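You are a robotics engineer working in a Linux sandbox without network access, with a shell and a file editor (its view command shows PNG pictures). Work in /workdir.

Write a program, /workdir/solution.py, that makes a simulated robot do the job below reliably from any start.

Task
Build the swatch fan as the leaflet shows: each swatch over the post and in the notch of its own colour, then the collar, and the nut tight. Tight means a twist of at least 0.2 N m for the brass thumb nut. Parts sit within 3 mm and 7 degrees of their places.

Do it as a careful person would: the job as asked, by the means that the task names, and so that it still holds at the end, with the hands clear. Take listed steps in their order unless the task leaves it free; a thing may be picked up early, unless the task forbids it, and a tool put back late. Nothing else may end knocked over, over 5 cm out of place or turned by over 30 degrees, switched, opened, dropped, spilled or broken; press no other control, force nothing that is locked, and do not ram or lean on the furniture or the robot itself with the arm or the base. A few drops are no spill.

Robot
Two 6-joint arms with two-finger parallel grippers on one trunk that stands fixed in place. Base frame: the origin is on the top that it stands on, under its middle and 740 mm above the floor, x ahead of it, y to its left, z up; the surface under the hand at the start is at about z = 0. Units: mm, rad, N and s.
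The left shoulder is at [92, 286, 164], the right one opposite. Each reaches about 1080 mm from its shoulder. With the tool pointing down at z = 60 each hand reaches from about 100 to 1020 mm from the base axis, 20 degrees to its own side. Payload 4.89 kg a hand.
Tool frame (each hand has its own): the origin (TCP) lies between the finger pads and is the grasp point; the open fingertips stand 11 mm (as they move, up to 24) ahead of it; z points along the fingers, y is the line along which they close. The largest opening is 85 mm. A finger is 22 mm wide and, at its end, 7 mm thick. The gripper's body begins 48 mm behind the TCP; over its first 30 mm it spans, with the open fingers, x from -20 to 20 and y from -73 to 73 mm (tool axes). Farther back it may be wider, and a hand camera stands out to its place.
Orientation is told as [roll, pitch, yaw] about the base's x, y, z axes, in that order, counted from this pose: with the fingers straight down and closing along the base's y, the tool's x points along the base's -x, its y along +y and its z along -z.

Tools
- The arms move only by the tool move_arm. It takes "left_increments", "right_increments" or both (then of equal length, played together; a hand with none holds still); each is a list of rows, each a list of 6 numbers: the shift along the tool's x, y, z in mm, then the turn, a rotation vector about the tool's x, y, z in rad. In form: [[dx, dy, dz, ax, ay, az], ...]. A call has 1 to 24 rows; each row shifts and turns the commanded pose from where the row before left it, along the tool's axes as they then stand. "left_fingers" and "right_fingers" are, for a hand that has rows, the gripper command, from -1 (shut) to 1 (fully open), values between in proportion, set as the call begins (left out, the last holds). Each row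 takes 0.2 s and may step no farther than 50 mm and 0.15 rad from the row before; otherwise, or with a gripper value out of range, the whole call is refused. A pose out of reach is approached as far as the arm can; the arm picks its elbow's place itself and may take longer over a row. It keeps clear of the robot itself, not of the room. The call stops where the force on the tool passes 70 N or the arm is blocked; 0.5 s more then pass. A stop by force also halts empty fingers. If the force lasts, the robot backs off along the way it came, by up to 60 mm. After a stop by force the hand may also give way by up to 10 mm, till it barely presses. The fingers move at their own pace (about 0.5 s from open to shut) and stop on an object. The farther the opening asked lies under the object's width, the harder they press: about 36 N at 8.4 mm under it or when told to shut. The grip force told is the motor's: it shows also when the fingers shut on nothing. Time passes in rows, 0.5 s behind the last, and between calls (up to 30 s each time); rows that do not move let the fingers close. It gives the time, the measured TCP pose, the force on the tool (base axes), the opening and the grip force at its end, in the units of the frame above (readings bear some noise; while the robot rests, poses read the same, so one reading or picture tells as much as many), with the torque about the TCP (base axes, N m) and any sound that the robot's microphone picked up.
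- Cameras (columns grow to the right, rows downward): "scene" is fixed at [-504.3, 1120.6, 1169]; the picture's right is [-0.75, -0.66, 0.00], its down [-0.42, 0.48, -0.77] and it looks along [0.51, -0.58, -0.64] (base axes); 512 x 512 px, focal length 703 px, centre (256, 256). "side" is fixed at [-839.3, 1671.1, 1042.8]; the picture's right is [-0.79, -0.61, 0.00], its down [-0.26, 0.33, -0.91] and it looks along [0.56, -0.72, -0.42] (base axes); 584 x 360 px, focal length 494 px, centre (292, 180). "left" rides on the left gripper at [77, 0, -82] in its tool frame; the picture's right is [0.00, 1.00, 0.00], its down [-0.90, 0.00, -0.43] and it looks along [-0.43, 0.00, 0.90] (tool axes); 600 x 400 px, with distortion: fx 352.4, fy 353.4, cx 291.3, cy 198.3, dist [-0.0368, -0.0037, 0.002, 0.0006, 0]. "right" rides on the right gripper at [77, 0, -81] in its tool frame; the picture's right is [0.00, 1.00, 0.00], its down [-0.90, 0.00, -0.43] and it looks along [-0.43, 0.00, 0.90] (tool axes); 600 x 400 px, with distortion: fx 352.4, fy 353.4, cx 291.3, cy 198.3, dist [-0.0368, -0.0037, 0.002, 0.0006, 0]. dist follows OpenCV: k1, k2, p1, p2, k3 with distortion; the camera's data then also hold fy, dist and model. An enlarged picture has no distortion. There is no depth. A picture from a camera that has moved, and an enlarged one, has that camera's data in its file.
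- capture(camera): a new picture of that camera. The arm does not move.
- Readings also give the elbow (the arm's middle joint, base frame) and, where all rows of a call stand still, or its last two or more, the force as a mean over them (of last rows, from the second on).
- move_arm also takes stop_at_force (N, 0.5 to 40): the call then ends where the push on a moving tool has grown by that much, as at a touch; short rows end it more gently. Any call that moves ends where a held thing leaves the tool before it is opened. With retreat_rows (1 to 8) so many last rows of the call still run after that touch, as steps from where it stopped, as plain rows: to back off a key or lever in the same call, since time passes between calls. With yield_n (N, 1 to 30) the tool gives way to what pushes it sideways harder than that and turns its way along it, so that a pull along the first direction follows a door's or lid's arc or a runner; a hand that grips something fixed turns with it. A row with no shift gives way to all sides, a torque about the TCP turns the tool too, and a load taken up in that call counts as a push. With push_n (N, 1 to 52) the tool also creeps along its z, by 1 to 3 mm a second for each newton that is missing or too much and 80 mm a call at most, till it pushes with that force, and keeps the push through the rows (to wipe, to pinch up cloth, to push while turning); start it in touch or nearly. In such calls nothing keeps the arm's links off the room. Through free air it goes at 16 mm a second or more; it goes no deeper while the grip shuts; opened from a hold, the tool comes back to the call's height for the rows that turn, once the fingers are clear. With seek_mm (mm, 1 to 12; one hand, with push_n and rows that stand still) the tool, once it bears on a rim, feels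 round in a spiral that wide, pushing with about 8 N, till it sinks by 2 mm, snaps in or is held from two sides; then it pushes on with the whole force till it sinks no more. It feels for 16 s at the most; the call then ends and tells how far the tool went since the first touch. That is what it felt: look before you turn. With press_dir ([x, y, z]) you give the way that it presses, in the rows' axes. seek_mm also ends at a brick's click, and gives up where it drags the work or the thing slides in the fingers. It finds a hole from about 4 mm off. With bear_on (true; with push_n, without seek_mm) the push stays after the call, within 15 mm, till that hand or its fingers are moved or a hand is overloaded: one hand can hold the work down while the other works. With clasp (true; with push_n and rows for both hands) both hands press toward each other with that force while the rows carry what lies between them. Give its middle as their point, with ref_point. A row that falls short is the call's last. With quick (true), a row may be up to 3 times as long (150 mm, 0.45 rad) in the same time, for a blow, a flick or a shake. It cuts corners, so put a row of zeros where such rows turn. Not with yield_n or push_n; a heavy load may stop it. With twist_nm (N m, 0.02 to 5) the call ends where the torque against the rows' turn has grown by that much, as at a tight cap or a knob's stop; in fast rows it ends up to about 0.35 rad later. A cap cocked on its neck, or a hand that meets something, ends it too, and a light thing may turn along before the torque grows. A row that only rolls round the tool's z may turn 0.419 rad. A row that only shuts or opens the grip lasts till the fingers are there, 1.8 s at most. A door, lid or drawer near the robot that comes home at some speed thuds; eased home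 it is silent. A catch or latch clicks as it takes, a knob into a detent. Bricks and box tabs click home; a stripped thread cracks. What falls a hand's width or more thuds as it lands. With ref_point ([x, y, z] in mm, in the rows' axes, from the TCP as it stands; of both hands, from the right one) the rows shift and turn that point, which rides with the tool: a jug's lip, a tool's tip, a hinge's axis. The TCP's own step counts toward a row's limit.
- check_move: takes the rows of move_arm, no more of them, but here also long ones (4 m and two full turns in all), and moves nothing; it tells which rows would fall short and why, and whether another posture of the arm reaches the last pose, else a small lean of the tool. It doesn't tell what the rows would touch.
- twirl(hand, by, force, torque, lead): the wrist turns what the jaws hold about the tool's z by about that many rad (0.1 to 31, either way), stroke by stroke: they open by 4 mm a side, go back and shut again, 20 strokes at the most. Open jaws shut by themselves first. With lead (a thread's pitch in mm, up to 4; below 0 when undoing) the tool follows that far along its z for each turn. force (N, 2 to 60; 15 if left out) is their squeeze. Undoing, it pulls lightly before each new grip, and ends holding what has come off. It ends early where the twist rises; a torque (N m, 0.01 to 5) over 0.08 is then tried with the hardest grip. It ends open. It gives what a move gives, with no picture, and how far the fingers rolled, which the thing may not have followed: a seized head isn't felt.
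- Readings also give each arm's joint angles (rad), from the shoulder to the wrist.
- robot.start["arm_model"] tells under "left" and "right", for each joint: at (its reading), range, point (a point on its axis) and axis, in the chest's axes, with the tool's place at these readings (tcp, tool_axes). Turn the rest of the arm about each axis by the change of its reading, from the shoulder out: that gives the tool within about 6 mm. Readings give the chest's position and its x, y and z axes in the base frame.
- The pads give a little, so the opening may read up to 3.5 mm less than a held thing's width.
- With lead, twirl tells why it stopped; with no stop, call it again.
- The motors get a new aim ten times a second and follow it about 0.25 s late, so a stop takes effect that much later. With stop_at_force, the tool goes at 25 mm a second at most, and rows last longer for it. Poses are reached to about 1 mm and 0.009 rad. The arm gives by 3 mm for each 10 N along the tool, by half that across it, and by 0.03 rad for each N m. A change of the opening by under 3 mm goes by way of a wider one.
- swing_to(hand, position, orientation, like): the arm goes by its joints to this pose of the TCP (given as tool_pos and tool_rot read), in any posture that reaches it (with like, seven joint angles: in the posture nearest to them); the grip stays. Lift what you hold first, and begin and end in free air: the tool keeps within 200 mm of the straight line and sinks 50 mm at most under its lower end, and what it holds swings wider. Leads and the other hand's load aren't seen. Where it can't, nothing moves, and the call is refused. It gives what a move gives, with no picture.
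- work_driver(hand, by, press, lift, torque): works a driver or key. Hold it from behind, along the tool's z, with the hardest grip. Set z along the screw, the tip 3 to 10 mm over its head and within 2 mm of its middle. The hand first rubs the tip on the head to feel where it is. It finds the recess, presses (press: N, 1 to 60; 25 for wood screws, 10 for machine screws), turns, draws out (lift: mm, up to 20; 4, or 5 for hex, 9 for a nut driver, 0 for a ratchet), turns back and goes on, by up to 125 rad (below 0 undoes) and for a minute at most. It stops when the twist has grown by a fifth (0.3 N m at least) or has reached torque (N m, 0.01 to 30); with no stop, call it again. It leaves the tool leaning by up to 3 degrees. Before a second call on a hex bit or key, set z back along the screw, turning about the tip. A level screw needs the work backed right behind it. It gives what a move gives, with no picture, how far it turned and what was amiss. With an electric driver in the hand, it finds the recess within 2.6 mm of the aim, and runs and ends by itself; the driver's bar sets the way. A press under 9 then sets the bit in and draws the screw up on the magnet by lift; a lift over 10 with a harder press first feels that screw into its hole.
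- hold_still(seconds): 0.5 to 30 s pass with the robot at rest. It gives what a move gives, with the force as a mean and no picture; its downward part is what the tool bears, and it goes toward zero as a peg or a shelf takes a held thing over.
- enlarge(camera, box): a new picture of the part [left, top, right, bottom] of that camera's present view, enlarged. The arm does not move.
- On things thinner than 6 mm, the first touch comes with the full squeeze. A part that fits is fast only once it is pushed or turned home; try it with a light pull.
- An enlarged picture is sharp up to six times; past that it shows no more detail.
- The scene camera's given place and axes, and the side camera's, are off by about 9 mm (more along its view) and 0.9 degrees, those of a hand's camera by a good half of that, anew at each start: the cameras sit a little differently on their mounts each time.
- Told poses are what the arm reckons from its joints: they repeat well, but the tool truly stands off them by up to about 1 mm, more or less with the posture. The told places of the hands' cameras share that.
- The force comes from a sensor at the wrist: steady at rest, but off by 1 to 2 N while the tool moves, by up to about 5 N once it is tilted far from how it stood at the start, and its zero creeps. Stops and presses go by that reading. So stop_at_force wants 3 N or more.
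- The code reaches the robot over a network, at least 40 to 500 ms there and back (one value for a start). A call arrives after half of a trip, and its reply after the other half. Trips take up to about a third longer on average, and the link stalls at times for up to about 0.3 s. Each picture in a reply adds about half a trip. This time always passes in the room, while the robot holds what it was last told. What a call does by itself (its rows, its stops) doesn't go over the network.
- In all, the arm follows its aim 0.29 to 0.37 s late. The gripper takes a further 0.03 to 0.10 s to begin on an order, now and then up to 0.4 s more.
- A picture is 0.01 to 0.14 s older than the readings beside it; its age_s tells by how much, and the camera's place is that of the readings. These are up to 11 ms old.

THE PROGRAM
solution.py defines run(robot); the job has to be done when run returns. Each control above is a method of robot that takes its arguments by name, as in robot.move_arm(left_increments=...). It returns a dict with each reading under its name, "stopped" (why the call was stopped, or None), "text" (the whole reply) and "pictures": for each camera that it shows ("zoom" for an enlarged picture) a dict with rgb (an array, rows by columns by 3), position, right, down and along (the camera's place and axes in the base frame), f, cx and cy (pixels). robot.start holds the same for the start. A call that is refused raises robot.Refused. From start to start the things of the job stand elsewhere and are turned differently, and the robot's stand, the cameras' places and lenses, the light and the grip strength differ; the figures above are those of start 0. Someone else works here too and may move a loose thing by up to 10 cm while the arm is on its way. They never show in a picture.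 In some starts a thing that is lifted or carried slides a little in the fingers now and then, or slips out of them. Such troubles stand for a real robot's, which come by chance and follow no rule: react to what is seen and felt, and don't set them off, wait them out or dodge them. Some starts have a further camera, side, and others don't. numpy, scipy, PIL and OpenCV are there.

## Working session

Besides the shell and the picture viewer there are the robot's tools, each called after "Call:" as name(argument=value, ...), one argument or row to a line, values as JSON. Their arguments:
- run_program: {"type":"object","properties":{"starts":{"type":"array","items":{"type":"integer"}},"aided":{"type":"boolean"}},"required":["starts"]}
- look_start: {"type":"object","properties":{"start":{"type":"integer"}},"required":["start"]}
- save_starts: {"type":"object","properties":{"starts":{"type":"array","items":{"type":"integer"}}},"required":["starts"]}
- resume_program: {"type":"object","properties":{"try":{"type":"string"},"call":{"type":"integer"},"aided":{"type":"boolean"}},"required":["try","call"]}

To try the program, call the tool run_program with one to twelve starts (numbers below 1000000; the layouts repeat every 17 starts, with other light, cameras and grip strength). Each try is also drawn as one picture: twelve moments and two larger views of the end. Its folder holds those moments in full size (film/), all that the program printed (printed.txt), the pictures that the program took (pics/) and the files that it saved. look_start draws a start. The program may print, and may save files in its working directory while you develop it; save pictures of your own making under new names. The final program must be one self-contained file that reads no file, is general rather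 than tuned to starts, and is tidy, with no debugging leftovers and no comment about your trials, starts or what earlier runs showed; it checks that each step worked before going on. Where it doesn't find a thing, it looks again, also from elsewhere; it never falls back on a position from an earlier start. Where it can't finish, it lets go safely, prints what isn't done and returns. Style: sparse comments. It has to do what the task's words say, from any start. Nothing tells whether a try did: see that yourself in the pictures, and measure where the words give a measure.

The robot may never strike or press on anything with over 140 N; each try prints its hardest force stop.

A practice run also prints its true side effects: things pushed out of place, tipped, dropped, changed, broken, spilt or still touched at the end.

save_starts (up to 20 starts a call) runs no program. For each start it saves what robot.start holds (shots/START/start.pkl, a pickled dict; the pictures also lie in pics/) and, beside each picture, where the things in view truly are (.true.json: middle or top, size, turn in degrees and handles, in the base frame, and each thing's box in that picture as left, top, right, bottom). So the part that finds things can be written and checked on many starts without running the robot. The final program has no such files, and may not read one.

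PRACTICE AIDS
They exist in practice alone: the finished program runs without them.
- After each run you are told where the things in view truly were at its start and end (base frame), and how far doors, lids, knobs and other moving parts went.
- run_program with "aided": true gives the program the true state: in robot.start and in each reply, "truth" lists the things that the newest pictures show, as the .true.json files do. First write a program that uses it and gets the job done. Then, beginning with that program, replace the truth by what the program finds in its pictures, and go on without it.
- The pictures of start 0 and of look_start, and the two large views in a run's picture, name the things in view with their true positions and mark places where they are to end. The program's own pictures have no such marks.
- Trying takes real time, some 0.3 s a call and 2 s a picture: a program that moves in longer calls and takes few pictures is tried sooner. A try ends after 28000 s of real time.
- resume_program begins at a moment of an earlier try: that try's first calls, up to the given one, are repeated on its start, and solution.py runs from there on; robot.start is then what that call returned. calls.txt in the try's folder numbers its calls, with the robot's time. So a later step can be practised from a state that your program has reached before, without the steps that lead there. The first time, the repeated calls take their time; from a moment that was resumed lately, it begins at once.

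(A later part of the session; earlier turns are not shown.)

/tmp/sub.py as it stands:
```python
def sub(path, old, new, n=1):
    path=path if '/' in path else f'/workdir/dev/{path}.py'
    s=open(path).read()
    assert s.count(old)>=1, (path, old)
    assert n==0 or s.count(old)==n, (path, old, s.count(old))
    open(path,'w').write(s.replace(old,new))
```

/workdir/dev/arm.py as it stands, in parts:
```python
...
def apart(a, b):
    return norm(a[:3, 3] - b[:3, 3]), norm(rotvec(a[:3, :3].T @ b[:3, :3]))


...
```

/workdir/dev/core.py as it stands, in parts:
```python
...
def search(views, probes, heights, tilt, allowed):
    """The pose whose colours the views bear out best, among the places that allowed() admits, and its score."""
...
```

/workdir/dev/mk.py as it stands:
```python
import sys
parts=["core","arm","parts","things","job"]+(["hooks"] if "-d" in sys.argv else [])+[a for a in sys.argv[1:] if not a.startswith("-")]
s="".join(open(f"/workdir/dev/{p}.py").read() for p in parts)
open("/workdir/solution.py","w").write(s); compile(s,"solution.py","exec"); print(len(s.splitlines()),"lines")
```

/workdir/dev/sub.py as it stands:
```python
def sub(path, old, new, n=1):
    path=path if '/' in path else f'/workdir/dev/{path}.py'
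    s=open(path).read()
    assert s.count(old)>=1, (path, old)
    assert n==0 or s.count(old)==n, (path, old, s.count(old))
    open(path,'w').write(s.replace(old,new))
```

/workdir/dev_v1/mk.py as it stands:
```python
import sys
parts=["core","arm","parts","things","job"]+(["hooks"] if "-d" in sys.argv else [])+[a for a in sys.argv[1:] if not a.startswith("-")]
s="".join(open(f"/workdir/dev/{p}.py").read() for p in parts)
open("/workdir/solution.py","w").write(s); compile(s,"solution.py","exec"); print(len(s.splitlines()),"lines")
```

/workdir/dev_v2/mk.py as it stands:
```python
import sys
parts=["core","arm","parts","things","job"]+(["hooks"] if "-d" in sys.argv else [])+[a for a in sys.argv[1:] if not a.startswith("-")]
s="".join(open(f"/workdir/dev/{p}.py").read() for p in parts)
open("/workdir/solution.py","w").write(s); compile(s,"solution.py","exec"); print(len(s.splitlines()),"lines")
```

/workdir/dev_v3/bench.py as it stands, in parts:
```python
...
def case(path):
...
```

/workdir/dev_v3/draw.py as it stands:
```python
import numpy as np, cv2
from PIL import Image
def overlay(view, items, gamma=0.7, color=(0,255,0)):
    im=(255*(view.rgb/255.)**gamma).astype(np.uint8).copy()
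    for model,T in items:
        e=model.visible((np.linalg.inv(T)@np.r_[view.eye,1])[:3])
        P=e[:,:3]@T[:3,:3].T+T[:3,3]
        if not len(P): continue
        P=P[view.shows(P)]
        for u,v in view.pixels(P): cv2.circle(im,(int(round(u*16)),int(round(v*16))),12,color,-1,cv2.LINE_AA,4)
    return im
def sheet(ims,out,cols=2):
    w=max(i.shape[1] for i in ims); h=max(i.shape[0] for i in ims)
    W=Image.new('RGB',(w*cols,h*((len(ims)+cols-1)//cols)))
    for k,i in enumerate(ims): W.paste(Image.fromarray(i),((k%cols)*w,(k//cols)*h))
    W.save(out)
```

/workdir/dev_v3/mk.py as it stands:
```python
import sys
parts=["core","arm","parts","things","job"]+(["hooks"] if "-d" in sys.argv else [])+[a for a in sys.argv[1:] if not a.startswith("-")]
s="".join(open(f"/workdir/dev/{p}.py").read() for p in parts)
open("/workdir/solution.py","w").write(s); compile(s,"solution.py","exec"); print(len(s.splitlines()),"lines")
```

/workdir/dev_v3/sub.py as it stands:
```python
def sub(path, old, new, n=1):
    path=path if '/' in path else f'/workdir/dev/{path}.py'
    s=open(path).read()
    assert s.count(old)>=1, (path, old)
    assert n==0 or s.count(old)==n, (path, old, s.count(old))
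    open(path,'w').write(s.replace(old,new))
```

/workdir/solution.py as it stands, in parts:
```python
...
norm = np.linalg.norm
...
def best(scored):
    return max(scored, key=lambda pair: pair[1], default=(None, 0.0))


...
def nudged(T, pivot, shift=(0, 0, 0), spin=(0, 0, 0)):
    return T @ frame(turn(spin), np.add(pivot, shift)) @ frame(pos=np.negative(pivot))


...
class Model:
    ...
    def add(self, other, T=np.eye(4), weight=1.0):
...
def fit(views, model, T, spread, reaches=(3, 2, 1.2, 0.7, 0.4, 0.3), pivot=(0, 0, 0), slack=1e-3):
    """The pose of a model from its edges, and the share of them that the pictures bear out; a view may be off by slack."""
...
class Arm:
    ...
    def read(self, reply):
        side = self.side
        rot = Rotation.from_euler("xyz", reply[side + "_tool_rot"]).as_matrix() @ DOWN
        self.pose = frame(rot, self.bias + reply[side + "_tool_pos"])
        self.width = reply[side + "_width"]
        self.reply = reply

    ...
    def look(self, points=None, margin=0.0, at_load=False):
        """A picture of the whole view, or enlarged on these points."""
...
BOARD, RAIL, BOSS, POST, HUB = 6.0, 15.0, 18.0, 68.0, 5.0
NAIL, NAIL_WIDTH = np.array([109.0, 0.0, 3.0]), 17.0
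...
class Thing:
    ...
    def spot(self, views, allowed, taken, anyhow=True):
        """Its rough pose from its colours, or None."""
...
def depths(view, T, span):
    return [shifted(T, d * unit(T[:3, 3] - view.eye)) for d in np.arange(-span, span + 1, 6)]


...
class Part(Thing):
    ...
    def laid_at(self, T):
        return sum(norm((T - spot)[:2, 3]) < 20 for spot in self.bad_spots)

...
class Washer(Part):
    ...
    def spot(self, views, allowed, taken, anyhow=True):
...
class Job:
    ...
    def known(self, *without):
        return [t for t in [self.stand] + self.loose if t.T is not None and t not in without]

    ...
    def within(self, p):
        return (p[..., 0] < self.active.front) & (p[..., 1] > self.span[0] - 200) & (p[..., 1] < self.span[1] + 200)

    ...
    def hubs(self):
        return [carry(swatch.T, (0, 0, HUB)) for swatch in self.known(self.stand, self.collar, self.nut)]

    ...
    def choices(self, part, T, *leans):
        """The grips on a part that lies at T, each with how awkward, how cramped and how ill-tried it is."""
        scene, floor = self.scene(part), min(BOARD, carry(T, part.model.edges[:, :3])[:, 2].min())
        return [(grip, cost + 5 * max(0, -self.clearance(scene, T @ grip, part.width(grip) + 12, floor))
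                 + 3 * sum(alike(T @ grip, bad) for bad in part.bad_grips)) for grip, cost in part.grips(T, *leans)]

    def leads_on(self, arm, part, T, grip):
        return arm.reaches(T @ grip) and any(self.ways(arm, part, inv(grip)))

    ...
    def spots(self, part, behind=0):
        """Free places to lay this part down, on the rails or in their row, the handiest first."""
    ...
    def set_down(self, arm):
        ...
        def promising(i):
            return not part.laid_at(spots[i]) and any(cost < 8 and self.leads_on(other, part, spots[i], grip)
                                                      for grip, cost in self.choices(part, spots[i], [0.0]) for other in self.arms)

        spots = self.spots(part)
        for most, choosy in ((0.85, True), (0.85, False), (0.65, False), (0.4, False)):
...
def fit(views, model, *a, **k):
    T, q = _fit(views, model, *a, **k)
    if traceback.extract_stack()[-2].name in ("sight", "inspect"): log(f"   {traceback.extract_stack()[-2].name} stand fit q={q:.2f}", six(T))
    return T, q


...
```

```bash
cd /workdir; for f in runs/049*/log.txt; do echo "== $f"; grep -v "sight\|   down\|inspect stand\|match stand x1\|holding" $f | awk '/DROPPED|slipped|no longer/{c=9} c-->0' | cut -c1-190; done; grep -i "t-shirt" runs/049_start80/printed.txt
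```

```text
== runs/049_start69/log.txt
[143 322s] DROPPED yellow swatch at [51.39 31.5  77.47] [-0.07  0.32  9.93]
Trying again: the yellow swatch slipped out of the fingers.
[151 335s] #21 match stand x2 q=0.61 [439.16 -10.55   6.61] [   0.24    0.13 -164.96] err [-0.18  0.91  0.5 ]  cpu 0.7
[154 341s] #22 match yellow swatch x1 q=0.49 [395.58 -47.8   38.23] [  12.78  -26.17 -145.84] err [ 0.54 -2.74 10.05] OVERTURNED cpu 1.8
[157 349s] #23 match yellow swatch x2 q=0.85 [395.77 -47.76  39.92] [  25.2   -15.84 -150.42] err [ 0.32  0.78 -0.08]  cpu 4.2
[159 349s] plan yellow swatch right [38.81  0.   24.88] [  0.   -14.32   0.  ] twist 2.85 cpu 0.5
[163 366s] #24 approach yellow swatch q=0.94 moved [0.41 0.06 0.81] [ 0.17  0.01 -0.01]
[171 377s] set down yellow swatch [43.97  0.2  14.61] [   0.84 -165.54    2.35]
[177 396s]    laid at [ 313.36 -216.1    15.91] [-0.05  0.04  0.27] cpu 0.3
[181 401s] #27 match yellow swatch x1 q=0.92 [ 313.56 -216.07   15.67] [-0.05  0.12  0.62] err [-0.44  0.59  0.54]  cpu 0.3
[277 624s] DROPPED blue swatch at [ 33.57 -22.9   83.04] [ -0.02  -0.13 -29.96]
Trying again: the blue swatch slipped out of the fingers.
[285 642s] #45 match stand x2 q=0.53 [439.09 -10.56   6.38] [   0.29    0.41 -164.86] err [-0.24  0.73  0.23]  cpu 6.8
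[288 652s] #46 match blue swatch x1 q=0.31 [394.45   5.13  60.54] [ 11.72 -34.17 166.36] err [-5.79 -3.64 33.5 ]  cpu 2.2
[290 652s] #47 match blue swatch x1 q=0.34 [395.27   4.36  59.67] [ -1.85  -0.2  170.22] err [-5.9  -1.29 21.37]  cpu 2.6
[293 664s] #48 match blue swatch x2 q=0.74 [395.49   4.45  63.83] [-41.56 -30.43 163.65] err [-0.19  1.3  -0.16]  cpu 4.1
[294 664s] plan blue swatch right [23.82  0.   25.25] [  0.   -28.65   0.  ] twist 2.55 cpu 0.5
[298 682s] #49 approach blue swatch q=0.89 moved [-0.44 -0.39  0.15] [-0.14 -0.18  0.21]
[302 690s] set down blue swatch [33.01  0.19 10.61] [   0.05 -150.9     0.35]
[310 703s]    laid at [ 399.27 -216.41   17.25] [  -0.     -0.09 -179.71] cpu 0.6
[368 821s] DROPPED purple swatch at [-65.83  84.05  83.94] [  0.25   0.1  -50.33]
Trying again: the purple swatch slipped out of the fingers.
[375 834s] #61 match stand x2 q=0.55 [438.22 -10.9    6.29] [  -0.33    0.06 -165.71] err [-0.02  0.08  0.43]  cpu 1.1
[378 841s] #62 match purple swatch x1 q=0.72 [515.62 -70.52  -1.94] [ -23.86   -3.67 -163.09] err [ 1.08  1.35 -0.54]  cpu 2.6
[383 856s] #63 match purple swatch x2 q=0.92 [514.28 -68.82   3.18] [ -17.62    3.09 -162.26] err [-1.09  0.44 -0.41]  cpu 3.0
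[385 856s] plan purple swatch right [57.19 -0.   24.88] [ 22.44  -0.   178.6 ] twist -0.12 cpu 0.5
[388 866s] #64 approach purple swatch q=0.88 moved [-0.72 -0.11 -0.41] [ 0.01 -0.23  0.08]
[407 909s] #72 match purple swatch x1 q=0.65 [434.53  -8.81  57.44] [  3.6   -1.24 144.97] err [-4.26  1.03 11.49]  cpu 2.0
[410 918s] #73 match purple swatch x2 q=0.69 [438.2   -9.84  49.59] [ -1.4    0.32 143.96] err [-0.17  1.07 -0.57]  cpu 4.6
[410 918s] sits purple swatch True [0.1  0.19 0.12] [-0.14  1.18 -0.45]
[431 962s] DROPPED collar at [-45.97 -55.35  81.51] [ -0.19   0.35 149.9 ]
Trying again: the collar slipped out of the fingers.
[438 977s] #78 match stand x2 q=0.57 [438.57 -10.05   6.39] [   0.23    0.09 -165.56] err [0.14 0.8  0.28]  cpu 0.7
[443 989s] #79 match collar x1 q=0.89 [468.1   55.18   7.35] [  0.31   1.54 -15.68] err [-0.79  0.14  1.35]  cpu 0.1
[446 995s] #80 match collar x2 q=0.93 [468.77  54.87   5.52] [  0.3    0.09 -15.68] err [-0.22 -0.15 -0.48]  cpu 0.2
[448 995s] plan collar left [ 0.    0.   25.23] [ 0.  0. 30.] twist 0.74 cpu 0.8
[451 1004s] #81 approach collar q=0.97 moved [-0.08  0.05 -0.22] [-0.12 -0.12  0.  ]
[455 1013s] STOP move_arm stopped in row 9 (left hand): the held thing left the tool; the commanded pose is now the measured one
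Trying again: the collar slipped out of the fingers.
[462 1026s] #83 match stand x2 q=0.54 [438.21 -10.88   5.84] [   0.17   -0.03 -165.72] err [-0.23  0.13 -0.23]  cpu 5.1
[465 1035s] #84 match collar x1 q=0.82 [467.58  62.73  12.53] [ -3.64  -2.6  -15.67] err [ 1.43 -3.    6.52]  cpu 0.1
[468 1041s] #85 match collar x2 q=0.94 [466.21  65.39   5.32] [  0.15   0.16 -15.71] err [ 0.22 -0.62 -0.68]  cpu 0.1
[470 1041s] plan collar left [ 0.    0.   25.23] [0. 0. 0.] twist 0.19 cpu 0.6
[473 1048s] #86 approach collar q=0.99 moved [-0.36  0.04  0.02] [-0.12 -0.09 -0.  ]
[493 1090s] #89 match collar x1 q=0.85 [437.66 -10.34  53.41] [  0.41  -1.31 -45.47] err [-0.43 -0.33 -0.59]  cpu 0.2
[496 1097s] #90 match collar x2 q=0.83 [437.78 -10.41  53.15] [  0.65  -0.65 -45.46] err [-0.28 -0.43 -0.86]  cpu 0.2
[496 1097s] sits collar True [ 0.35 -0.3   0.16] [  0.7    0.62 119.92]
[517 1136s] DROPPED nut at [-26.09   0.53  80.64] [  0.17  -0.19 150.21]
Trying again: the nut slipped out of the fingers.
[524 1148s] #95 match stand x2 q=0.63 [438.26 -10.56   5.81] [   0.25   -0.23 -165.65] err [-0.22  0.47 -0.28]  cpu 1.2
[527 1153s] #96 match nut x1 q=0.97 [464.14  -4.72  17.31] [  0.07   0.01 -20.22] err [0.14 0.27 0.81]  cpu 0.2
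[530 1159s] #97 match nut x2 q=0.97 [463.57  -4.55  15.98] [ -0.14   0.13 -20.33] err [-0.41  0.47 -0.52]  cpu 0.2
[532 1159s] plan nut left [ 0.   0.  26.6] [ 0.  0. 30.] twist 0.75 cpu 0.7
[535 1168s] #98 approach nut q=0.40 moved [-0.19 -0.19 -0.54] [ 0.02 -0.02 -0.08]
Trying again: the nut is no longer where it was.
[543 1184s] #100 match stand x2 q=0.53 [438.02 -10.75   5.28] [   0.27   -0.34 -165.6 ] err [-0.46  0.29 -0.82]  cpu 7.4
[546 1195s] #101 match nut x1 q=0.96 [463.72  -5.37  17.42] [  0.06   0.03 -20.29] err [-0.27 -0.37  0.92]  cpu 0.2
[550 1204s] #102 match nut x2 q=0.97 [463.34  -4.72  15.82] [ -0.06   0.24 -20.41] err [-0.64  0.28 -0.68]  cpu 0.2
[552 1204s] plan nut left [-2.7  -1.56 28.58] [  3.75 -13.99  29.84] twist 0.83 cpu 0.7
[555 1213s] #103 approach nut q=0.00 moved [0. 0. 0.] [-0.  0.  0.]
Trying again: the nut is no longer where it was.
[563 1228s] #105 match stand x2 q=0.53 [438.19 -10.66   5.08] [   0.29   -0.44 -165.61] err [-0.3   0.43 -1.03]  cpu 6.8
[566 1239s] #106 match nut x1 q=0.97 [463.75  -5.3   17.28] [  0.19  -0.01 -20.28] err [-0.26 -0.32  0.78]  cpu 0.3
[570 1248s] #107 match nut x2 q=0.97 [463.39  -4.71  15.82] [ -0.02   0.22 -20.37] err [-0.59  0.29 -0.68]  cpu 0.2
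[572 1248s] plan nut left [-2.7  -1.56 28.58] [  18.72    5.02 -148.98] twist -2.31 cpu 0.8
[575 1258s] #108 approach nut q=0.98 moved [ 0.2  -0.05  0.61] [ 0.04 -0.03 -0.06]
[593 1291s] #111 match nut x1 q=0.97 [437.54  -9.8   68.59] [  0.22   0.37 100.56] err [-1.42  0.22  1.09]  cpu 0.2
[596 1297s] #112 match nut x2 q=0.98 [438.07 -10.13  67.55] [  0.24  -0.6  100.65] err [-0.95 -0.19  0.05]  cpu 0.2
[596 1297s] sits nut True [-0.26  0.31  0.86] [ -0.72  -0.49 -94.49]
== runs/049_start80/log.txt
Trying again: the red swatch slipped out of the fingers.
[81 178s] #9 match stand x2 q=0.51 [313.25 -21.94   6.01] [ -0.26   0.31 119.49] err [-0.76  0.02 -0.18]  cpu 3.7
[84 184s] #10 match red swatch x1 q=0.62 [310.43 -23.02  29.02] [  0.06   0.01 169.92] err [-3.63 -2.35  5.06]  cpu 2.0
[87 192s] #11 match red swatch x2 q=0.54 [312.54 -21.34  23.13] [ -1.2   -4.52 169.84] err [-1.57 -0.79 -1.44]  cpu 4.2
[87 192s] sits red swatch True [ 0.45 -0.5  -0.81] [-3.35  0.43  0.4 ]
[87 192s] ===== orange swatch
[93 210s] #12 match orange swatch x1 q=0.85 [260.82 223.1   16.54] [0.01 0.04 1.87] err [-0.21 -0.91  1.5 ]  cpu 0.4
[96 216s] #13 match orange swatch x2 q=0.88 [260.85 223.14  14.66] [-0.02  0.39  1.84] err [-0.17 -0.89 -0.75]  cpu 0.5
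[98 216s] plan orange swatch left [30.   0.  22.9] [0. 0. 0.] twist 0.28 cpu 0.7
[152 337s] DROPPED yellow swatch at [41.15  1.3  75.22] [0.   0.26 9.69]
Trying again: the yellow swatch slipped out of the fingers.
[160 350s] #23 match stand x2 q=0.51 [312.98 -21.94   5.4 ] [ -0.19   0.28 119.51] err [-1.01 -0.01 -0.76]  cpu 3.6
[165 366s] #24 match yellow swatch x1 q=0.44 [291.62   1.76  29.76] [-12.07 -24.2  122.31] err [ 3.37 -5.48  2.11]  cpu 3.8
[167 366s] #25 match yellow swatch x1 q=0.68 [282.86   6.94  51.36] [-26.09  14.81 118.01] err [ 1.38 -1.14 -2.56]  cpu 2.3
[170 378s] #26 match yellow swatch x2 q=0.82 [284.6    5.52  46.8 ] [-20.85   7.73 120.49] err [ 0.91 -1.19 -0.29]  cpu 0.3
[172 378s] plan yellow swatch left [20.   0.  22.9] [  0.   0. 180.] twist -0.26 cpu 0.5
[176 388s] #27 approach yellow swatch q=0.95 moved [1.14 0.06 0.37] [ 0.27 -0.15 -0.13]
[198 439s] #35 match yellow swatch x1 q=0.74 [315.15 -23.08  33.99] [  0.     0.17 128.92] err [ 0.83 -1.61 -0.07]  cpu 4.0
[201 449s] #36 match yellow swatch x2 q=0.66 [315.11 -23.15  34.53] [ -0.58   3.43 129.1 ] err [ 0.64 -1.73 -1.18]  cpu 6.6
[221 491s] DROPPED green swatch at [-19.2  -11.11  77.83] [  0.17  -0.05 -10.01]
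Trying again: the green swatch slipped out of the fingers.
[229 504s] #41 match stand x2 q=0.55 [314.56 -22.65   6.1 ] [ -0.17   0.07 119.04] err [-0.21 -0.66  0.  ]  cpu 1.2
[232 509s] #42 match green swatch x1 q=0.56 [333.71 -34.98  41.89] [-33.54 -39.98 101.49] err [ 3.14 -0.14 -6.95]  cpu 3.7
[235 519s] #43 match green swatch x2 q=0.76 [333.38 -34.7   43.2 ] [-31.29 -45.14 100.31] err [ 1.57 -0.37 -1.52]  cpu 0.6
[235 519s] sits green swatch False [-17.62 -13.89   4.04] [-47.55  -0.76  -1.65]
[236 519s] plan green swatch left [ 33.15 -21.7    2.3 ] [89.49 11.24 11.24] twist 2.39 cpu 0.7
[240 531s] #44 approach green swatch q=0.48 moved [-0.05 -1.63 -0.28] [-0.15 -0.38  0.33]
[244 539s] set down green swatch [26.39 -1.8  29.31] [-15.25 119.88 119.57]
[250 552s]    laid at [258.17 223.74  21.5 ] [-39.55 -10.85   1.42] cpu 0.2
Trying again: the purple swatch slipped out of the fingers.
[351 785s] #63 match stand x2 q=0.53 [314.88 -22.83   6.17] [  0.08  -0.06 119.01] err [ 0.2  -0.95  0.23]  cpu 6.1
[354 796s] #64 match purple swatch x1 q=0.76 [262.97 163.49  14.43] [-0.44  0.8   2.1 ] err [-0.04 -0.25 -1.43]  cpu 0.2
[357 802s] #65 match purple swatch x2 q=0.85 [263.06 163.46  14.65] [0.57 0.49 1.94] err [ 0.05 -0.5  -0.86]  cpu 0.3
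[359 802s] plan purple swatch left [30.   0.  22.9] [0. 0. 0.] twist 0.47 cpu 0.5
[362 807s] #66 approach purple swatch q=0.95 moved [-0.34  0.24  0.77] [-0.04 -0.22  0.22]
[371 823s] DROPPED purple swatch at [32.62  2.17 76.29] [  0.01   0.1  -50.27]
Trying again: the purple swatch slipped out of the fingers.
[379 836s] #68 match stand x2 q=0.55 [314.86 -22.67   6.23] [ -0.31  -0.19 118.99] err [-0.01 -0.75  0.14]  cpu 5.1
[382 844s] #69 match purple swatch x1 q=0.64 [291.83   6.68  48.98] [-1.74  1.3  60.77] err [ 0.62 -1.01 -2.05]  cpu 2.3
[385 852s] #70 match purple swatch x2 q=0.78 [292.55   6.64  49.34] [-9.9  -4.47 61.12] err [ 0.51 -0.61 -0.92]  cpu 0.3
[387 852s] plan purple swatch left [30.   0.  22.9] [0. 0. 0.] twist 1.79 cpu 0.5
[391 864s] #71 approach purple swatch q=0.88 moved [-0.78  0.17  0.57] [-0.09 -0.05  0.03]
[410 900s] #74 match purple swatch x1 q=0.76 [314.48 -23.05  52.17] [-1.31  1.98 69.1 ] err [ 0.26 -1.    0.79]  cpu 2.2
[413 908s] #75 match purple swatch x2 q=0.73 [314.78 -22.9   49.59] [-0.82  0.96 69.1 ] err [ 0.54 -0.87 -0.67]  cpu 5.0
[413 908s] sits purple swatch True [-0.45 -0.16  0.27] [0.17 1.3  0.07]
[435 950s] DROPPED collar at [-37.05 -21.04  76.27] [   0.12   -0.11 -119.9 ]
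Trying again: the collar slipped out of the fingers.
[443 963s] #80 match stand x2 q=0.52 [315.22 -22.82   6.15] [ -0.37  -0.04 119.08] err [ 0.32 -0.85 -0.  ]  cpu 3.6
[446 969s] #81 match collar x1 q=0.90 [361.63 -43.09   5.12] [ 2.42 -0.08  0.01] err [ 0.62 -1.26 -0.88]  cpu 0.8
[450 977s] #82 match collar x2 q=0.92 [361.73 -43.56   6.2 ] [-0.02 -0.55 -0.01] err [ 0.69 -1.55  0.2 ]  cpu 0.2
[452 977s] plan collar left [ 0.    0.   25.23] [  0.   0. -30.] twist 0.23 cpu 0.8
[455 984s] #83 approach collar q=0.98 moved [-0.09  0.2  -0.41] [-0.08  0.16  0.  ]
[474 1018s] #86 match collar x1 q=0.89 [314.55 -22.03  54.73] [-1.21 -1.65 -0.92] err [ 0.44 -0.94  0.72]  cpu 0.1
[477 1023s] #87 match collar x2 q=0.83 [314.8  -22.16  53.89] [ 0.06 -1.44 -0.9 ] err [ 0.7  -1.16 -0.11]  cpu 0.2
[477 1023s] sits collar True [ 0.41 -0.03  0.23] [  -1.12   -0.95 -119.87]
[500 1065s] DROPPED nut at [-30.89 -74.55  80.68] [  0.16   0.02 -90.16]
Trying again: the nut slipped out of the fingers.
[507 1078s] #92 match stand x2 q=0.56 [313.42 -21.63   4.89] [ -0.39   0.01 119.18] err [-1.54  0.34 -1.29]  cpu 0.9
[510 1083s] #93 match nut x1 q=0.84 [395.25 -12.76   5.76] [ 0.24 -0.09 -3.2 ] err [-0.76  0.21 -0.74]  cpu 2.4
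[513 1091s] #94 match nut x2 q=0.88 [394.96 -13.15   4.36] [ 0.33  0.59 -3.23] err [-0.97 -0.19 -2.14]  cpu 0.4
[515 1091s] plan nut right [ 0.   0.  26.6] [ 0.  0. 30.] twist -0.15 cpu 1.0
[518 1098s] #95 approach nut q=0.99 moved [-0.11  0.    1.12] [-0.24  0.01 -0.03]
[535 1125s] #98 match nut x1 q=0.95 [311.98 -22.16  69.32] [ 0.83 -1.49  0.5 ] err [-2.19 -0.25  1.82]  cpu 0.2
[538 1131s] #99 match nut x2 q=0.93 [312.32 -21.88  67.72] [ 0.2  -0.93  0.44] err [-1.79  0.1   0.22]  cpu 0.4
[538 1131s] sits nut True [-0.27 -0.43  0.94] [  -0.45   -0.8  -118.22]
```

View /workdir/runs/049_start80/film.png

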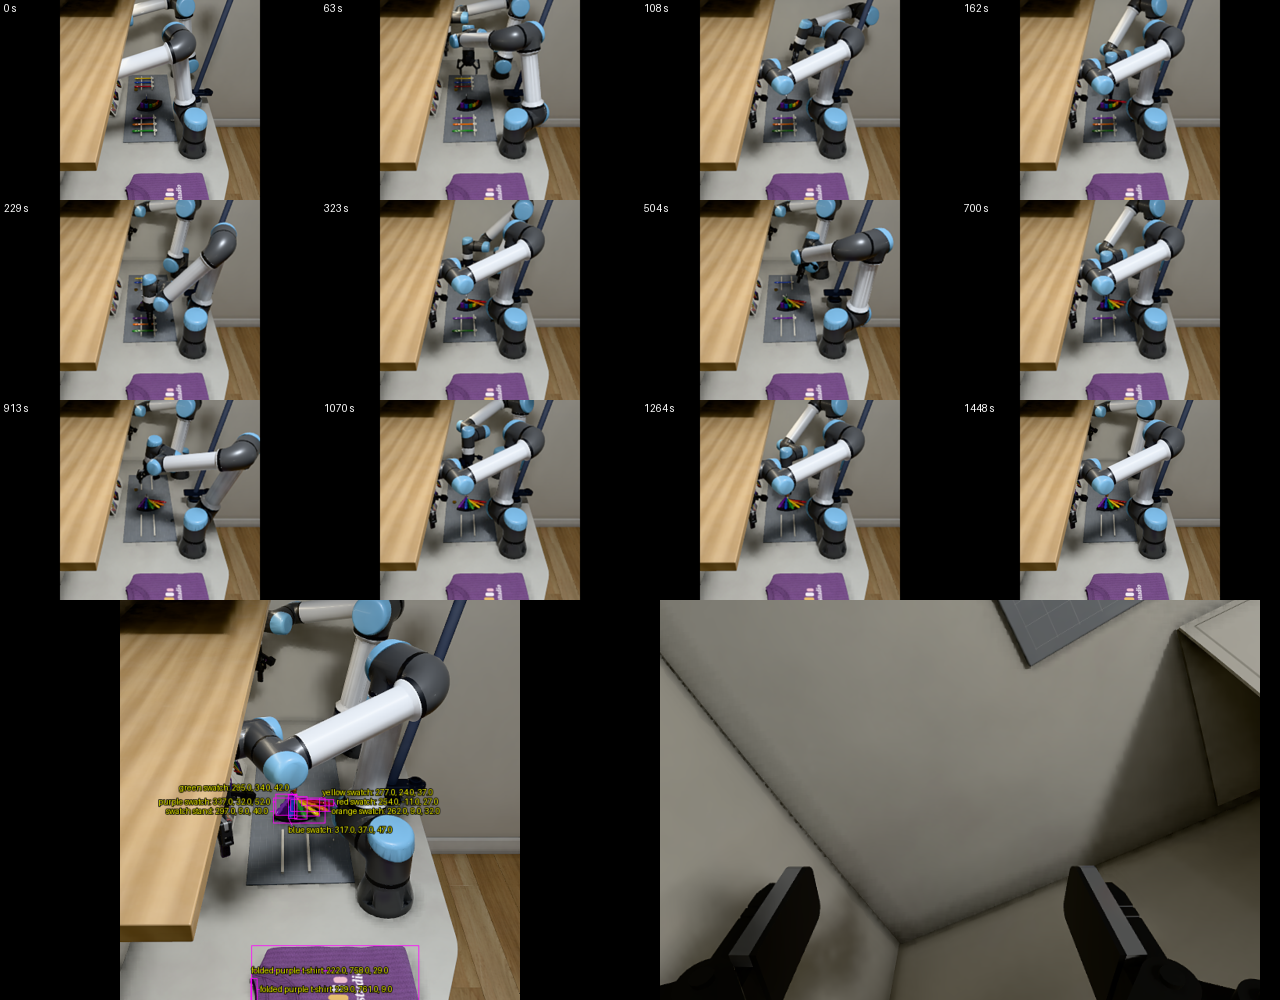

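```bash
cd /workdir; rm -rf dev_v4; cp -r dev dev_v4; python3 dev/mk.py; python3 -m pyflakes solution.py 2>&1 | head; python3 - <<'EOF'
import ast,re,collections
src=open('/workdir/solution.py').read(); t=ast.parse(src)
words=collections.Counter(re.findall(r'[A-Za-z_]\w*',re.sub(r'""".*?"""','',src,flags=re.S)))
names=set()
for n in ast.walk(t):
    if isinstance(n,(ast.FunctionDef,ast.ClassDef)): names.add(n.name)
    if isinstance(n,ast.Name) and isinstance(n.ctx,ast.Store): names.add(n.id)
    if isinstance(n,ast.Attribute) and isinstance(n.ctx,ast.Store): names.add(n.attr)
    if isinstance(n,ast.arg): names.add(n.arg)
print('once:',[n for n in names if words[n]<2])
print('long:',[(i+1,len(l)) for i,l in enumerate(src.splitlines()) if len(l)>130])
print('comments:',[l for l in src.splitlines() if '#' in l])
EOF
head -20 solution.py; sed -n '/^class Job/,/def plan/p' solution.py | sed -n 60,150p
```

```text
1627 lines
python3.13: No module named pyflakes
once: ['run']
long: [(908, 131), (919, 134), (1187, 137), (1298, 133), (1484, 131)]
comments: []
import copy
import math
from functools import cache, cached_property
from itertools import product

import cv2
import numpy as np
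from scipy.spatial.transform import Rotation

UP = np.array([0.0, 0.0, 1.0])
HUES = dict(red=(-5, 16), orange=(27, 13), yellow=(50, 12), green=(119, 35), blue=(224, 24), purple=(278, 26),
            brass=(44, 12))
TINTS = list(HUES) + ["pale", "dark"]
inv = np.linalg.inv
norm = np.linalg.norm


def unit(v):
    return v / norm(v, axis=-1, keepdims=True)

                        break
        return views

    def explore(self):
        """Looks over the work top, going on outward as far as the stand and the swatches lie."""
        views, visited, stations = [], [], [-200, 200]
        while stations:
            visited += stations
            views += [view for y in stations for view in self.look_over(y)]
            for thing in [self.stand] + self.swatches:
                thing.T = thing.spot(views, lambda p: p[..., 0] < 900, [], anyhow=False)
            if self.known():
                self.bound()
            stations = [y for y in self.span if len(self.known()) <= len(self.swatches) and all(abs(y - done) > 100 for done in visited)]
        if not self.homes:
            raise Setback("no swatches are to be seen")
        self.find(self.nut, views)
        self.find(self.collar, views)

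    def survey(self, across):
        low, high = self.span
        stations = [(low + high) / 2, low + 50, high - 50] if across else [low + 130, high - 130]
        return [view for y in stations for view in self.look_over(y, across)]

    def find(self, thing, views):
        """Notes where these wide views show the thing; a washer noted at the same place was mistaken for it."""
        T = thing.spot(views, self.within, self.hubs())
        if T is not None:
            for other in self.known(self.stand, *self.swatches):
                if isinstance(thing, Washer) and norm((other.T - T)[:2, 3]) < 16:
                    other.T = None
            thing.T = T

    def hubs(self):
        return [carry(swatch.T, (0, 0, HUB)) for swatch in self.known(self.stand, self.collar, self.nut)]

    def face(self, thing, unlike=None, only=None):
        """Brings a hand's camera to bear on this thing; returns that arm, if any."""
        cover = self.scene(thing).add(MAST) if thing is not self.stand else Model().add(MAST)
        for arm in self.arms:
            cover.add(Model().block(ring(70, -160, 8), ring(70, 70, 8)), frame(pos=arm.base))
        for arm in [only] if only else self.by_handiness(thing.points()[:, 1].mean()):
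            poses = arm.viewpoints(thing.points(), cover, unlike)
            if poses:
                self.use(arm)
                if arm.reach_any(poses):
                    arm.ready()
                    return arm
        return None

    def inspect(self, thing, unlike=None):
        """Measures the pose of a thing from two sides; returns the views, and whether it is there."""
        arm, scene, last = self.face(thing, unlike) or self.face(thing), self.scene(thing), thing.T
        if not arm:
            return [None], False
        views = [arm.look(thing.points(), 25)]
        T, quality = thing.match(views, scene)
        if quality < thing.sure:
            middle = thing.points().mean(0)
            rough = thing.spot([arm.look()], lambda p: self.within(p) & (norm((p - middle)[..., :2], axis=-1) < 170), self.hubs())
            if rough is not None:
                thing.T = rough
                views = [arm.look(thing.points(), 25)]
                T, quality = thing.match(views, scene)
        if quality > 0.7 * thing.sure:
            thing.T = T
            if arm := self.face(thing, views[0]):
                views.append(arm.look(thing.points(), 25))
                T, quality = thing.match(views, scene)
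        thing.T = last
        if len(views) < 2 or quality < thing.sure:
            return views, False
        if thing is self.stand:
            for part in self.known(thing):
                if self.at_post(part):
                    part.T = T @ inv(last) @ part.T
        thing.T = T
        if thing is not self.stand and self.at_post(thing):
            among = [view.among(self.scene(self.stand)) for view in views]
            S, quality = fit(among, self.stand.model, self.stand.T, [2, 2, 2, 0.002, 0.002, 0.02], pivot=(0, 0, 30))
            self.stand.T = S if quality > self.stand.sure else self.stand.T
        return views, views[-1].frames(thing.points()).all()

    def align(self, arm):
        views = []
        while len(views) < 2 and self.face(self.stand, views[0] if views else None, arm):
            views.append(arm.look(self.stand.points(), 25).among(self.scene(self.stand)))
        if len(views) == 2:
            arm.align(views, self.stand)

    def at_post(self, part):
```

```bash
cd /workdir; awk 'length>130{print FILENAME": "FNR": "$0}' dev/core.py dev/arm.py dev/parts.py dev/things.py dev/job.py; cat > /tmp/t_stand.py <<'EOF'
import sys
sys.argv=['x']
exec(open('/workdir/dev/bench.py').read().split('if __name__')[0])
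for run in sorted(glob.glob('/workdir/runs/04[89]*'))+['/workdir/runs/046_start60','/workdir/runs/046_start73']:
    p=sorted(glob.glob(run+'/m_*.pkl'))[-1]
    thing,V,scene,truth,T,q=case(p)
    if thing.name!='stand': continue
    P,s=search(V[:1],*thing.lies[0],lambda p:p[...,0]<900)
    print(p[-22:],f"q {q:.2f} probe score {s:.2f}",apart(P,T))
EOF
python3 /tmp/t_stand.py
```

```text
dev/things.py: 34:         near = [[nudged(P, self.pivot, spin=(roll, 0, 0)) for P in depths(views[-1], T, 12) for roll in self.rolls] for T in found]
dev/things.py: 45:         return best(fit(views, self.model, P, spread, (2, 1.2, 0.7, 0.4, 0.3), self.pivot, slack) for P in [T] + [P for P, _ in slid])
dev/job.py: 78:             stations = [y for y in self.span if len(self.known()) <= len(self.swatches) and all(abs(y - done) > 100 for done in visited)]
dev/job.py: 189:                       [NAIL[0] - 1.5 * length * (0.98 - math.sin(a)), 0, BOARD - spot[2, 3] + length * math.cos(a)]) for a in angles]
dev/job.py: 375:                                                       for grip, cost in self.choices(part, spots[i], [0.0]) for other in self.arms)
/048_start75/m_079.pkl q 0.55 probe score 0.75 (np.float64(4.058589039231259), np.float64(0.035359098806364904))
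/048_start82/m_074.pkl q 0.50 probe score 0.73 (np.float64(4.9525752472043365), np.float64(0.07913151084802847))
/048_start83/m_066.pkl q 0.54 probe score 0.76 (np.float64(1.1985548526602956), np.float64(0.06953834772211787))
/048_start84/m_077.pkl q 0.49 probe score 0.73 (np.float64(7.10755401447781), np.float64(0.009183433703072149))
/049_start69/m_120.pkl q 0.51 probe score 0.76 (np.float64(6.093907520081571), np.float64(0.02870607407787034))
/049_start80/m_107.pkl q 0.44 probe score 0.74 (np.float64(5.72354775271899), np.float64(0.030852791758841168))
/046_start60/m_071.pkl q 0.45 probe score 0.76 (np.float64(4.279559494855669), np.float64(0.05945204707963056))
/046_start73/m_071.pkl q 0.53 probe score 0.73 (np.float64(8.749336615812943), np.float64(0.01854409877251817))
```

```bash
cd /workdir; cat > /tmp/e6.py <<'EOF'
exec(open('dev/sub.py').read())
sub('core', "import copy\n", '''"""Builds the swatch fan: six swatches and the collar go over the post, and the thumb nut is screwed tight.

Things are found by their colours in the hand cameras' wide views and measured by fitting edge models to close-ups.
Poses are 4 x 4 frames in the base frame, in mm.
"""
import copy
''')
sub('things', '''        near = [[nudged(P, self.pivot, spin=(roll, 0, 0)) for P in depths(views[-1], T, 12) for roll in self.rolls] for T in found]
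''', '''        near = [[nudged(P, self.pivot, spin=(roll, 0, 0)) for P in depths(views[-1], T, 12) for roll in self.rolls]
                for T in found]
''')
sub('things', '''        return best(fit(views, self.model, P, spread, (2, 1.2, 0.7, 0.4, 0.3), self.pivot, slack) for P in [T] + [P for P, _ in slid])
''', '''        starts = [T] + [P for P, _ in slid]
        return best(fit(views, self.model, P, spread, (2, 1.2, 0.7, 0.4, 0.3), self.pivot, slack) for P in starts)
''')
sub('job', '''            stations = [y for y in self.span if len(self.known()) <= len(self.swatches) and all(abs(y - done) > 100 for done in visited)]
''', '''            missing = len(self.known()) <= len(self.swatches)
            stations = [y for y in self.span if missing and all(abs(y - done) > 100 for done in visited)]
''')
sub('job', '''                      [NAIL[0] - 1.5 * length * (0.98 - math.sin(a)), 0, BOARD - spot[2, 3] + length * math.cos(a)]) for a in angles]
''', '''                      [NAIL[0] - 1.5 * length * (0.98 - math.sin(a)), 0, BOARD - spot[2, 3] + length * math.cos(a)])
                for a in angles]
''')
sub('job', '''            return not part.laid_at(spots[i]) and any(cost < 8 and self.leads_on(other, part, spots[i], grip)
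                                                      for grip, cost in self.choices(part, spots[i], [0.0]) for other in self.arms)
''', '''            return not part.laid_at(spots[i]) and any(
                cost < 8 and self.leads_on(other, part, spots[i], grip)
                for grip, cost in self.choices(part, spots[i], [0.0]) for other in self.arms)
''')
sub('job', '''            rough = thing.spot([arm.look()], lambda p: self.within(p) & (norm((p - middle)[..., :2], axis=-1) < 170), self.hubs())
''', '''            rough = thing.spot([arm.look()], lambda p: self.within(p) & (norm((p - middle)[..., :2], axis=-1) < 170),
                               self.hubs())
''')
EOF
python3 /tmp/e6.py; python3 dev/mk.py; awk 'length>130' solution.py; grep -n "open(\|pickle\|truth" solution.py; cp solution.py sol_clean_v1.py; python3 -c "print([(s, s%17) for s in (85,86,88,90,91,92,93,94,95,96,97,98,99,100,101,102,103,105,106,107,108)])"
```

```text
1638 lines
[(85, 0), (86, 1), (88, 3), (90, 5), (91, 6), (92, 7), (93, 8), (94, 9), (95, 10), (96, 11), (97, 12), (98, 13), (99, 14), (100, 15), (101, 16), (102, 0), (103, 1), (105, 3), (106, 4), (107, 5), (108, 6)]
```

Call:
run_program(
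  starts=[85,88,91,94,96],
)

```text
start 85: the program ran to its end; ended at 1162 s after 540 calls; force stops 0; side effects: none; picture: runs/050_start85/film.png
truly, at the start (base frame, mm): swatch stand middle [255.0, 12.0, 40.0], turned -18.0 degrees; red swatch middle [355.0, -217.0, 18.0], turned -89.0 degrees; orange swatch middle [343.0, 223.0, 18.0], turned -89.0 degrees; yellow swatch middle [358.0, -337.0, 18.0], turned -89.0 degrees; green swatch middle [342.0, 283.0, 18.0], turned -89.0 degrees; blue swatch middle [356.0, -277.0, 18.0], turned -89.0 degrees; purple swatch middle [345.0, 163.0, 18.0], turned -89.0 degrees; steel collar middle [449.0, -26.0, 10.0], turned -79.0 degrees; swatch fan leaflet middle [593.0, -16.0, 133.0], turned -90.0 degrees; grey work board middle [319.0, -27.0, 8.0], turned -89.0 degrees
truly, at the end (base frame, mm): swatch stand middle [254.0, 11.0, 40.0], turned -19.0 degrees; red swatch middle [211.0, 29.0, 27.0], turned 31.0 degrees; orange swatch middle [230.0, 36.0, 32.0], turned 11.0 degrees; yellow swatch middle [251.0, 37.0, 37.0], turned -9.0 degrees; green swatch middle [271.0, 30.0, 42.0], turned -29.0 degrees; blue swatch middle [288.0, 16.0, 47.0], turned -50.0 degrees; purple swatch middle [299.0, -2.0, 52.0], turned -70.0 degrees; steel collar middle [242.0, -24.0, 58.0], turned -99.0 degrees; brass thumb nut middle [242.0, -23.0, 68.0], turned -126.0 degrees; folded purple t-shirt middle [222.0, 758.0, 29.0], turned -89.0 degrees; folded purple t-shirt middle [229.0, 761.0, 9.0], turned -91.0 degrees
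The fan is built, and the nut bore 0.30 N m.

start 88: the program ran to its end; ended at 1044 s after 456 calls; force stops 0; side effects: none; picture: runs/050_start88/film.png
truly, at the start (base frame, mm): swatch stand middle [191.0, -17.0, 39.0], turned 15.0 degrees; red swatch middle [385.0, -161.0, 18.0], turned -92.0 degrees; orange swatch middle [403.0, 279.0, 18.0], turned -92.0 degrees; yellow swatch middle [381.0, -281.0, 18.0], turned -92.0 degrees; green swatch middle [406.0, 339.0, 18.0], turned -92.0 degrees; blue swatch middle [383.0, -221.0, 18.0], turned -92.0 degrees; purple swatch middle [401.0, 219.0, 18.0], turned -92.0 degrees; steel collar middle [496.0, 99.0, 10.0], turned 120.0 degrees; brass thumb nut middle [426.0, -332.0, 13.0], turned -173.0 degrees; grey work board middle [362.0, 30.0, 8.0], turned -92.0 degrees; swatch fan leaflet middle [645.0, 51.0, 133.0], turned -91.0 degrees
truly, at the end (base frame, mm): swatch stand middle [188.0, -19.0, 39.0], turned 13.0 degrees; red swatch middle [142.0, -27.0, 24.0], turned 63.0 degrees; orange swatch middle [155.0, -10.0, 29.0], turned 43.0 degrees; yellow swatch middle [173.0, 2.0, 35.0], turned 23.0 degrees; green swatch middle [193.0, 6.0, 41.0], turned 3.0 degrees; blue swatch middle [214.0, 3.0, 47.0], turned -17.0 degrees; purple swatch middle [232.0, -7.0, 53.0], turned -37.0 degrees; steel collar middle [195.0, -55.0, 57.0], turned 112.0 degrees; brass thumb nut middle [195.0, -55.0, 68.0], turned -153.0 degrees; folded purple t-shirt middle [272.0, 808.0, 29.0], turned -89.0 degrees; folded purple t-shirt middle [279.0, 811.0, 9.0], turned -91.0 degrees
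The fan is built, and the nut bore 0.29 N m.

start 91: the program ran to its end; ended at 997 s after 421 calls; force stops 0; side effects: none; picture: runs/050_start91/film.png
truly, at the start (base frame, mm): swatch stand middle [419.0, 40.0, 40.0], turned -100.0 degrees; red swatch middle [382.0, -177.0, 18.0], turned -92.0 degrees; orange swatch middle [400.0, 263.0, 18.0], turned -92.0 degrees; yellow swatch middle [378.0, -297.0, 18.0], turned -92.0 degrees; green swatch middle [402.0, 323.0, 18.0], turned -92.0 degrees; blue swatch middle [380.0, -237.0, 18.0], turned -92.0 degrees; purple swatch middle [398.0, 203.0, 18.0], turned -92.0 degrees; steel collar middle [432.0, 378.0, 10.0], turned -124.0 degrees; brass thumb nut middle [260.0, 59.0, 13.0], turned -18.0 degrees; swatch fan leaflet middle [645.0, 55.0, 133.0], turned -89.0 degrees; grey work board middle [359.0, 14.0, 8.0], turned -92.0 degrees
truly, at the end (base frame, mm): swatch stand middle [418.0, 40.0, 40.0], turned -100.0 degrees; red swatch middle [429.0, 86.0, 27.0], turned -50.0 degrees; orange swatch middle [440.0, 68.0, 32.0], turned -70.0 degrees; yellow swatch middle [444.0, 47.0, 37.0], turned -90.0 degrees; green swatch middle [440.0, 26.0, 42.0], turned -110.0 degrees; blue swatch middle [429.0, 7.0, 47.0], turned -131.0 degrees; purple swatch middle [412.0, -7.0, 52.0], turned -151.0 degrees; steel collar middle [382.0, 47.0, 58.0], turned 163.0 degrees; brass thumb nut middle [382.0, 47.0, 68.0], turned -54.0 degrees; folded purple t-shirt middle [272.0, 808.0, 29.0], turned -89.0 degrees; folded purple t-shirt middle [279.0, 811.0, 9.0], turned -91.0 degrees
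The fan is built, and the nut bore 0.31 N m.

start 94: the program ran to its end; ended at 1073 s after 471 calls; force stops 0; side effects: none; picture: runs/050_start94/film.png
truly, at the start (base frame, mm): swatch stand middle [208.0, -120.0, 39.0], turned -158.0 degrees; red swatch middle [404.0, -284.0, 18.0], turned -91.0 degrees; orange swatch middle [409.0, 156.0, 18.0], turned -91.0 degrees; yellow swatch middle [403.0, -404.0, 18.0], turned -91.0 degrees; green swatch middle [410.0, 216.0, 18.0], turned -91.0 degrees; blue swatch middle [404.0, -344.0, 18.0], turned -91.0 degrees; purple swatch middle [409.0, 96.0, 18.0], turned -91.0 degrees; steel collar middle [501.0, 13.0, 10.0], turned 47.0 degrees; brass thumb nut middle [470.0, -231.0, 13.0], turned -137.0 degrees; grey work board middle [375.0, -93.0, 8.0], turned -91.0 degrees; swatch fan leaflet middle [643.0, -66.0, 133.0], turned -90.0 degrees
truly, at the end (base frame, mm): swatch stand middle [204.0, -120.0, 39.0], turned -158.0 degrees; red swatch middle [249.0, -105.0, 29.0], turned -108.0 degrees; orange swatch middle [239.0, -123.0, 33.0], turned -128.0 degrees; yellow swatch middle [222.0, -137.0, 37.0], turned -148.0 degrees; green swatch middle [203.0, -145.0, 41.0], turned -167.0 degrees; blue swatch middle [181.0, -146.0, 45.0], turned 172.0 degrees; purple swatch middle [160.0, -140.0, 48.0], turned 152.0 degrees; steel collar middle [189.0, -86.0, 56.0], turned 76.0 degrees; brass thumb nut middle [188.0, -86.0, 66.0], turned -118.0 degrees; folded purple t-shirt middle [272.0, 708.0, 29.0], turned -89.0 degrees
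The fan is built, and the nut bore 0.25 N m.

start 96: the program ran to its end; ended at 1006 s after 428 calls; force stops 0; side effects: none; picture: runs/050_start96/film.png
truly, at the start (base frame, mm): swatch stand middle [267.0, -37.0, 40.0], turned -180.0 degrees; red swatch middle [374.0, -277.0, 18.0], turned -90.0 degrees; orange swatch middle [372.0, 163.0, 18.0], turned -90.0 degrees; yellow swatch middle [375.0, -397.0, 18.0], turned -90.0 degrees; green swatch middle [372.0, 223.0, 18.0], turned -90.0 degrees; blue swatch middle [375.0, -337.0, 18.0], turned -90.0 degrees; purple swatch middle [373.0, 103.0, 18.0], turned -90.0 degrees; steel collar middle [450.0, -55.0, 10.0], turned 180.0 degrees; brass thumb nut middle [460.0, -211.0, 13.0], turned -106.0 degrees; swatch fan leaflet middle [624.0, -97.0, 133.0], turned -85.0 degrees; grey work board middle [342.0, -87.0, 8.0], turned -90.0 degrees
truly, at the end (base frame, mm): swatch stand middle [267.0, -36.0, 40.0], turned 180.0 degrees; red swatch middle [314.0, -38.0, 27.0], turned -130.0 degrees; orange swatch middle [298.0, -52.0, 32.0], turned -150.0 degrees; yellow swatch middle [277.0, -59.0, 37.0], turned -170.0 degrees; green swatch middle [257.0, -60.0, 42.0], turned 170.0 degrees; blue swatch middle [237.0, -52.0, 47.0], turned 150.0 degrees; purple swatch middle [220.0, -38.0, 52.0], turned 129.0 degrees; steel collar middle [267.0, 1.0, 58.0], turned -150.0 degrees; brass thumb nut middle [267.0, 0.0, 68.0], turned -75.0 degrees; folded purple t-shirt middle [272.0, 708.0, 29.0], turned -89.0 degrees; folded purple t-shirt middle [279.0, 711.0, 9.0], turned -91.0 degrees
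Trying again: the red swatch does not sit in its place.
The fan is built, and the nut bore 0.27 N m.
```

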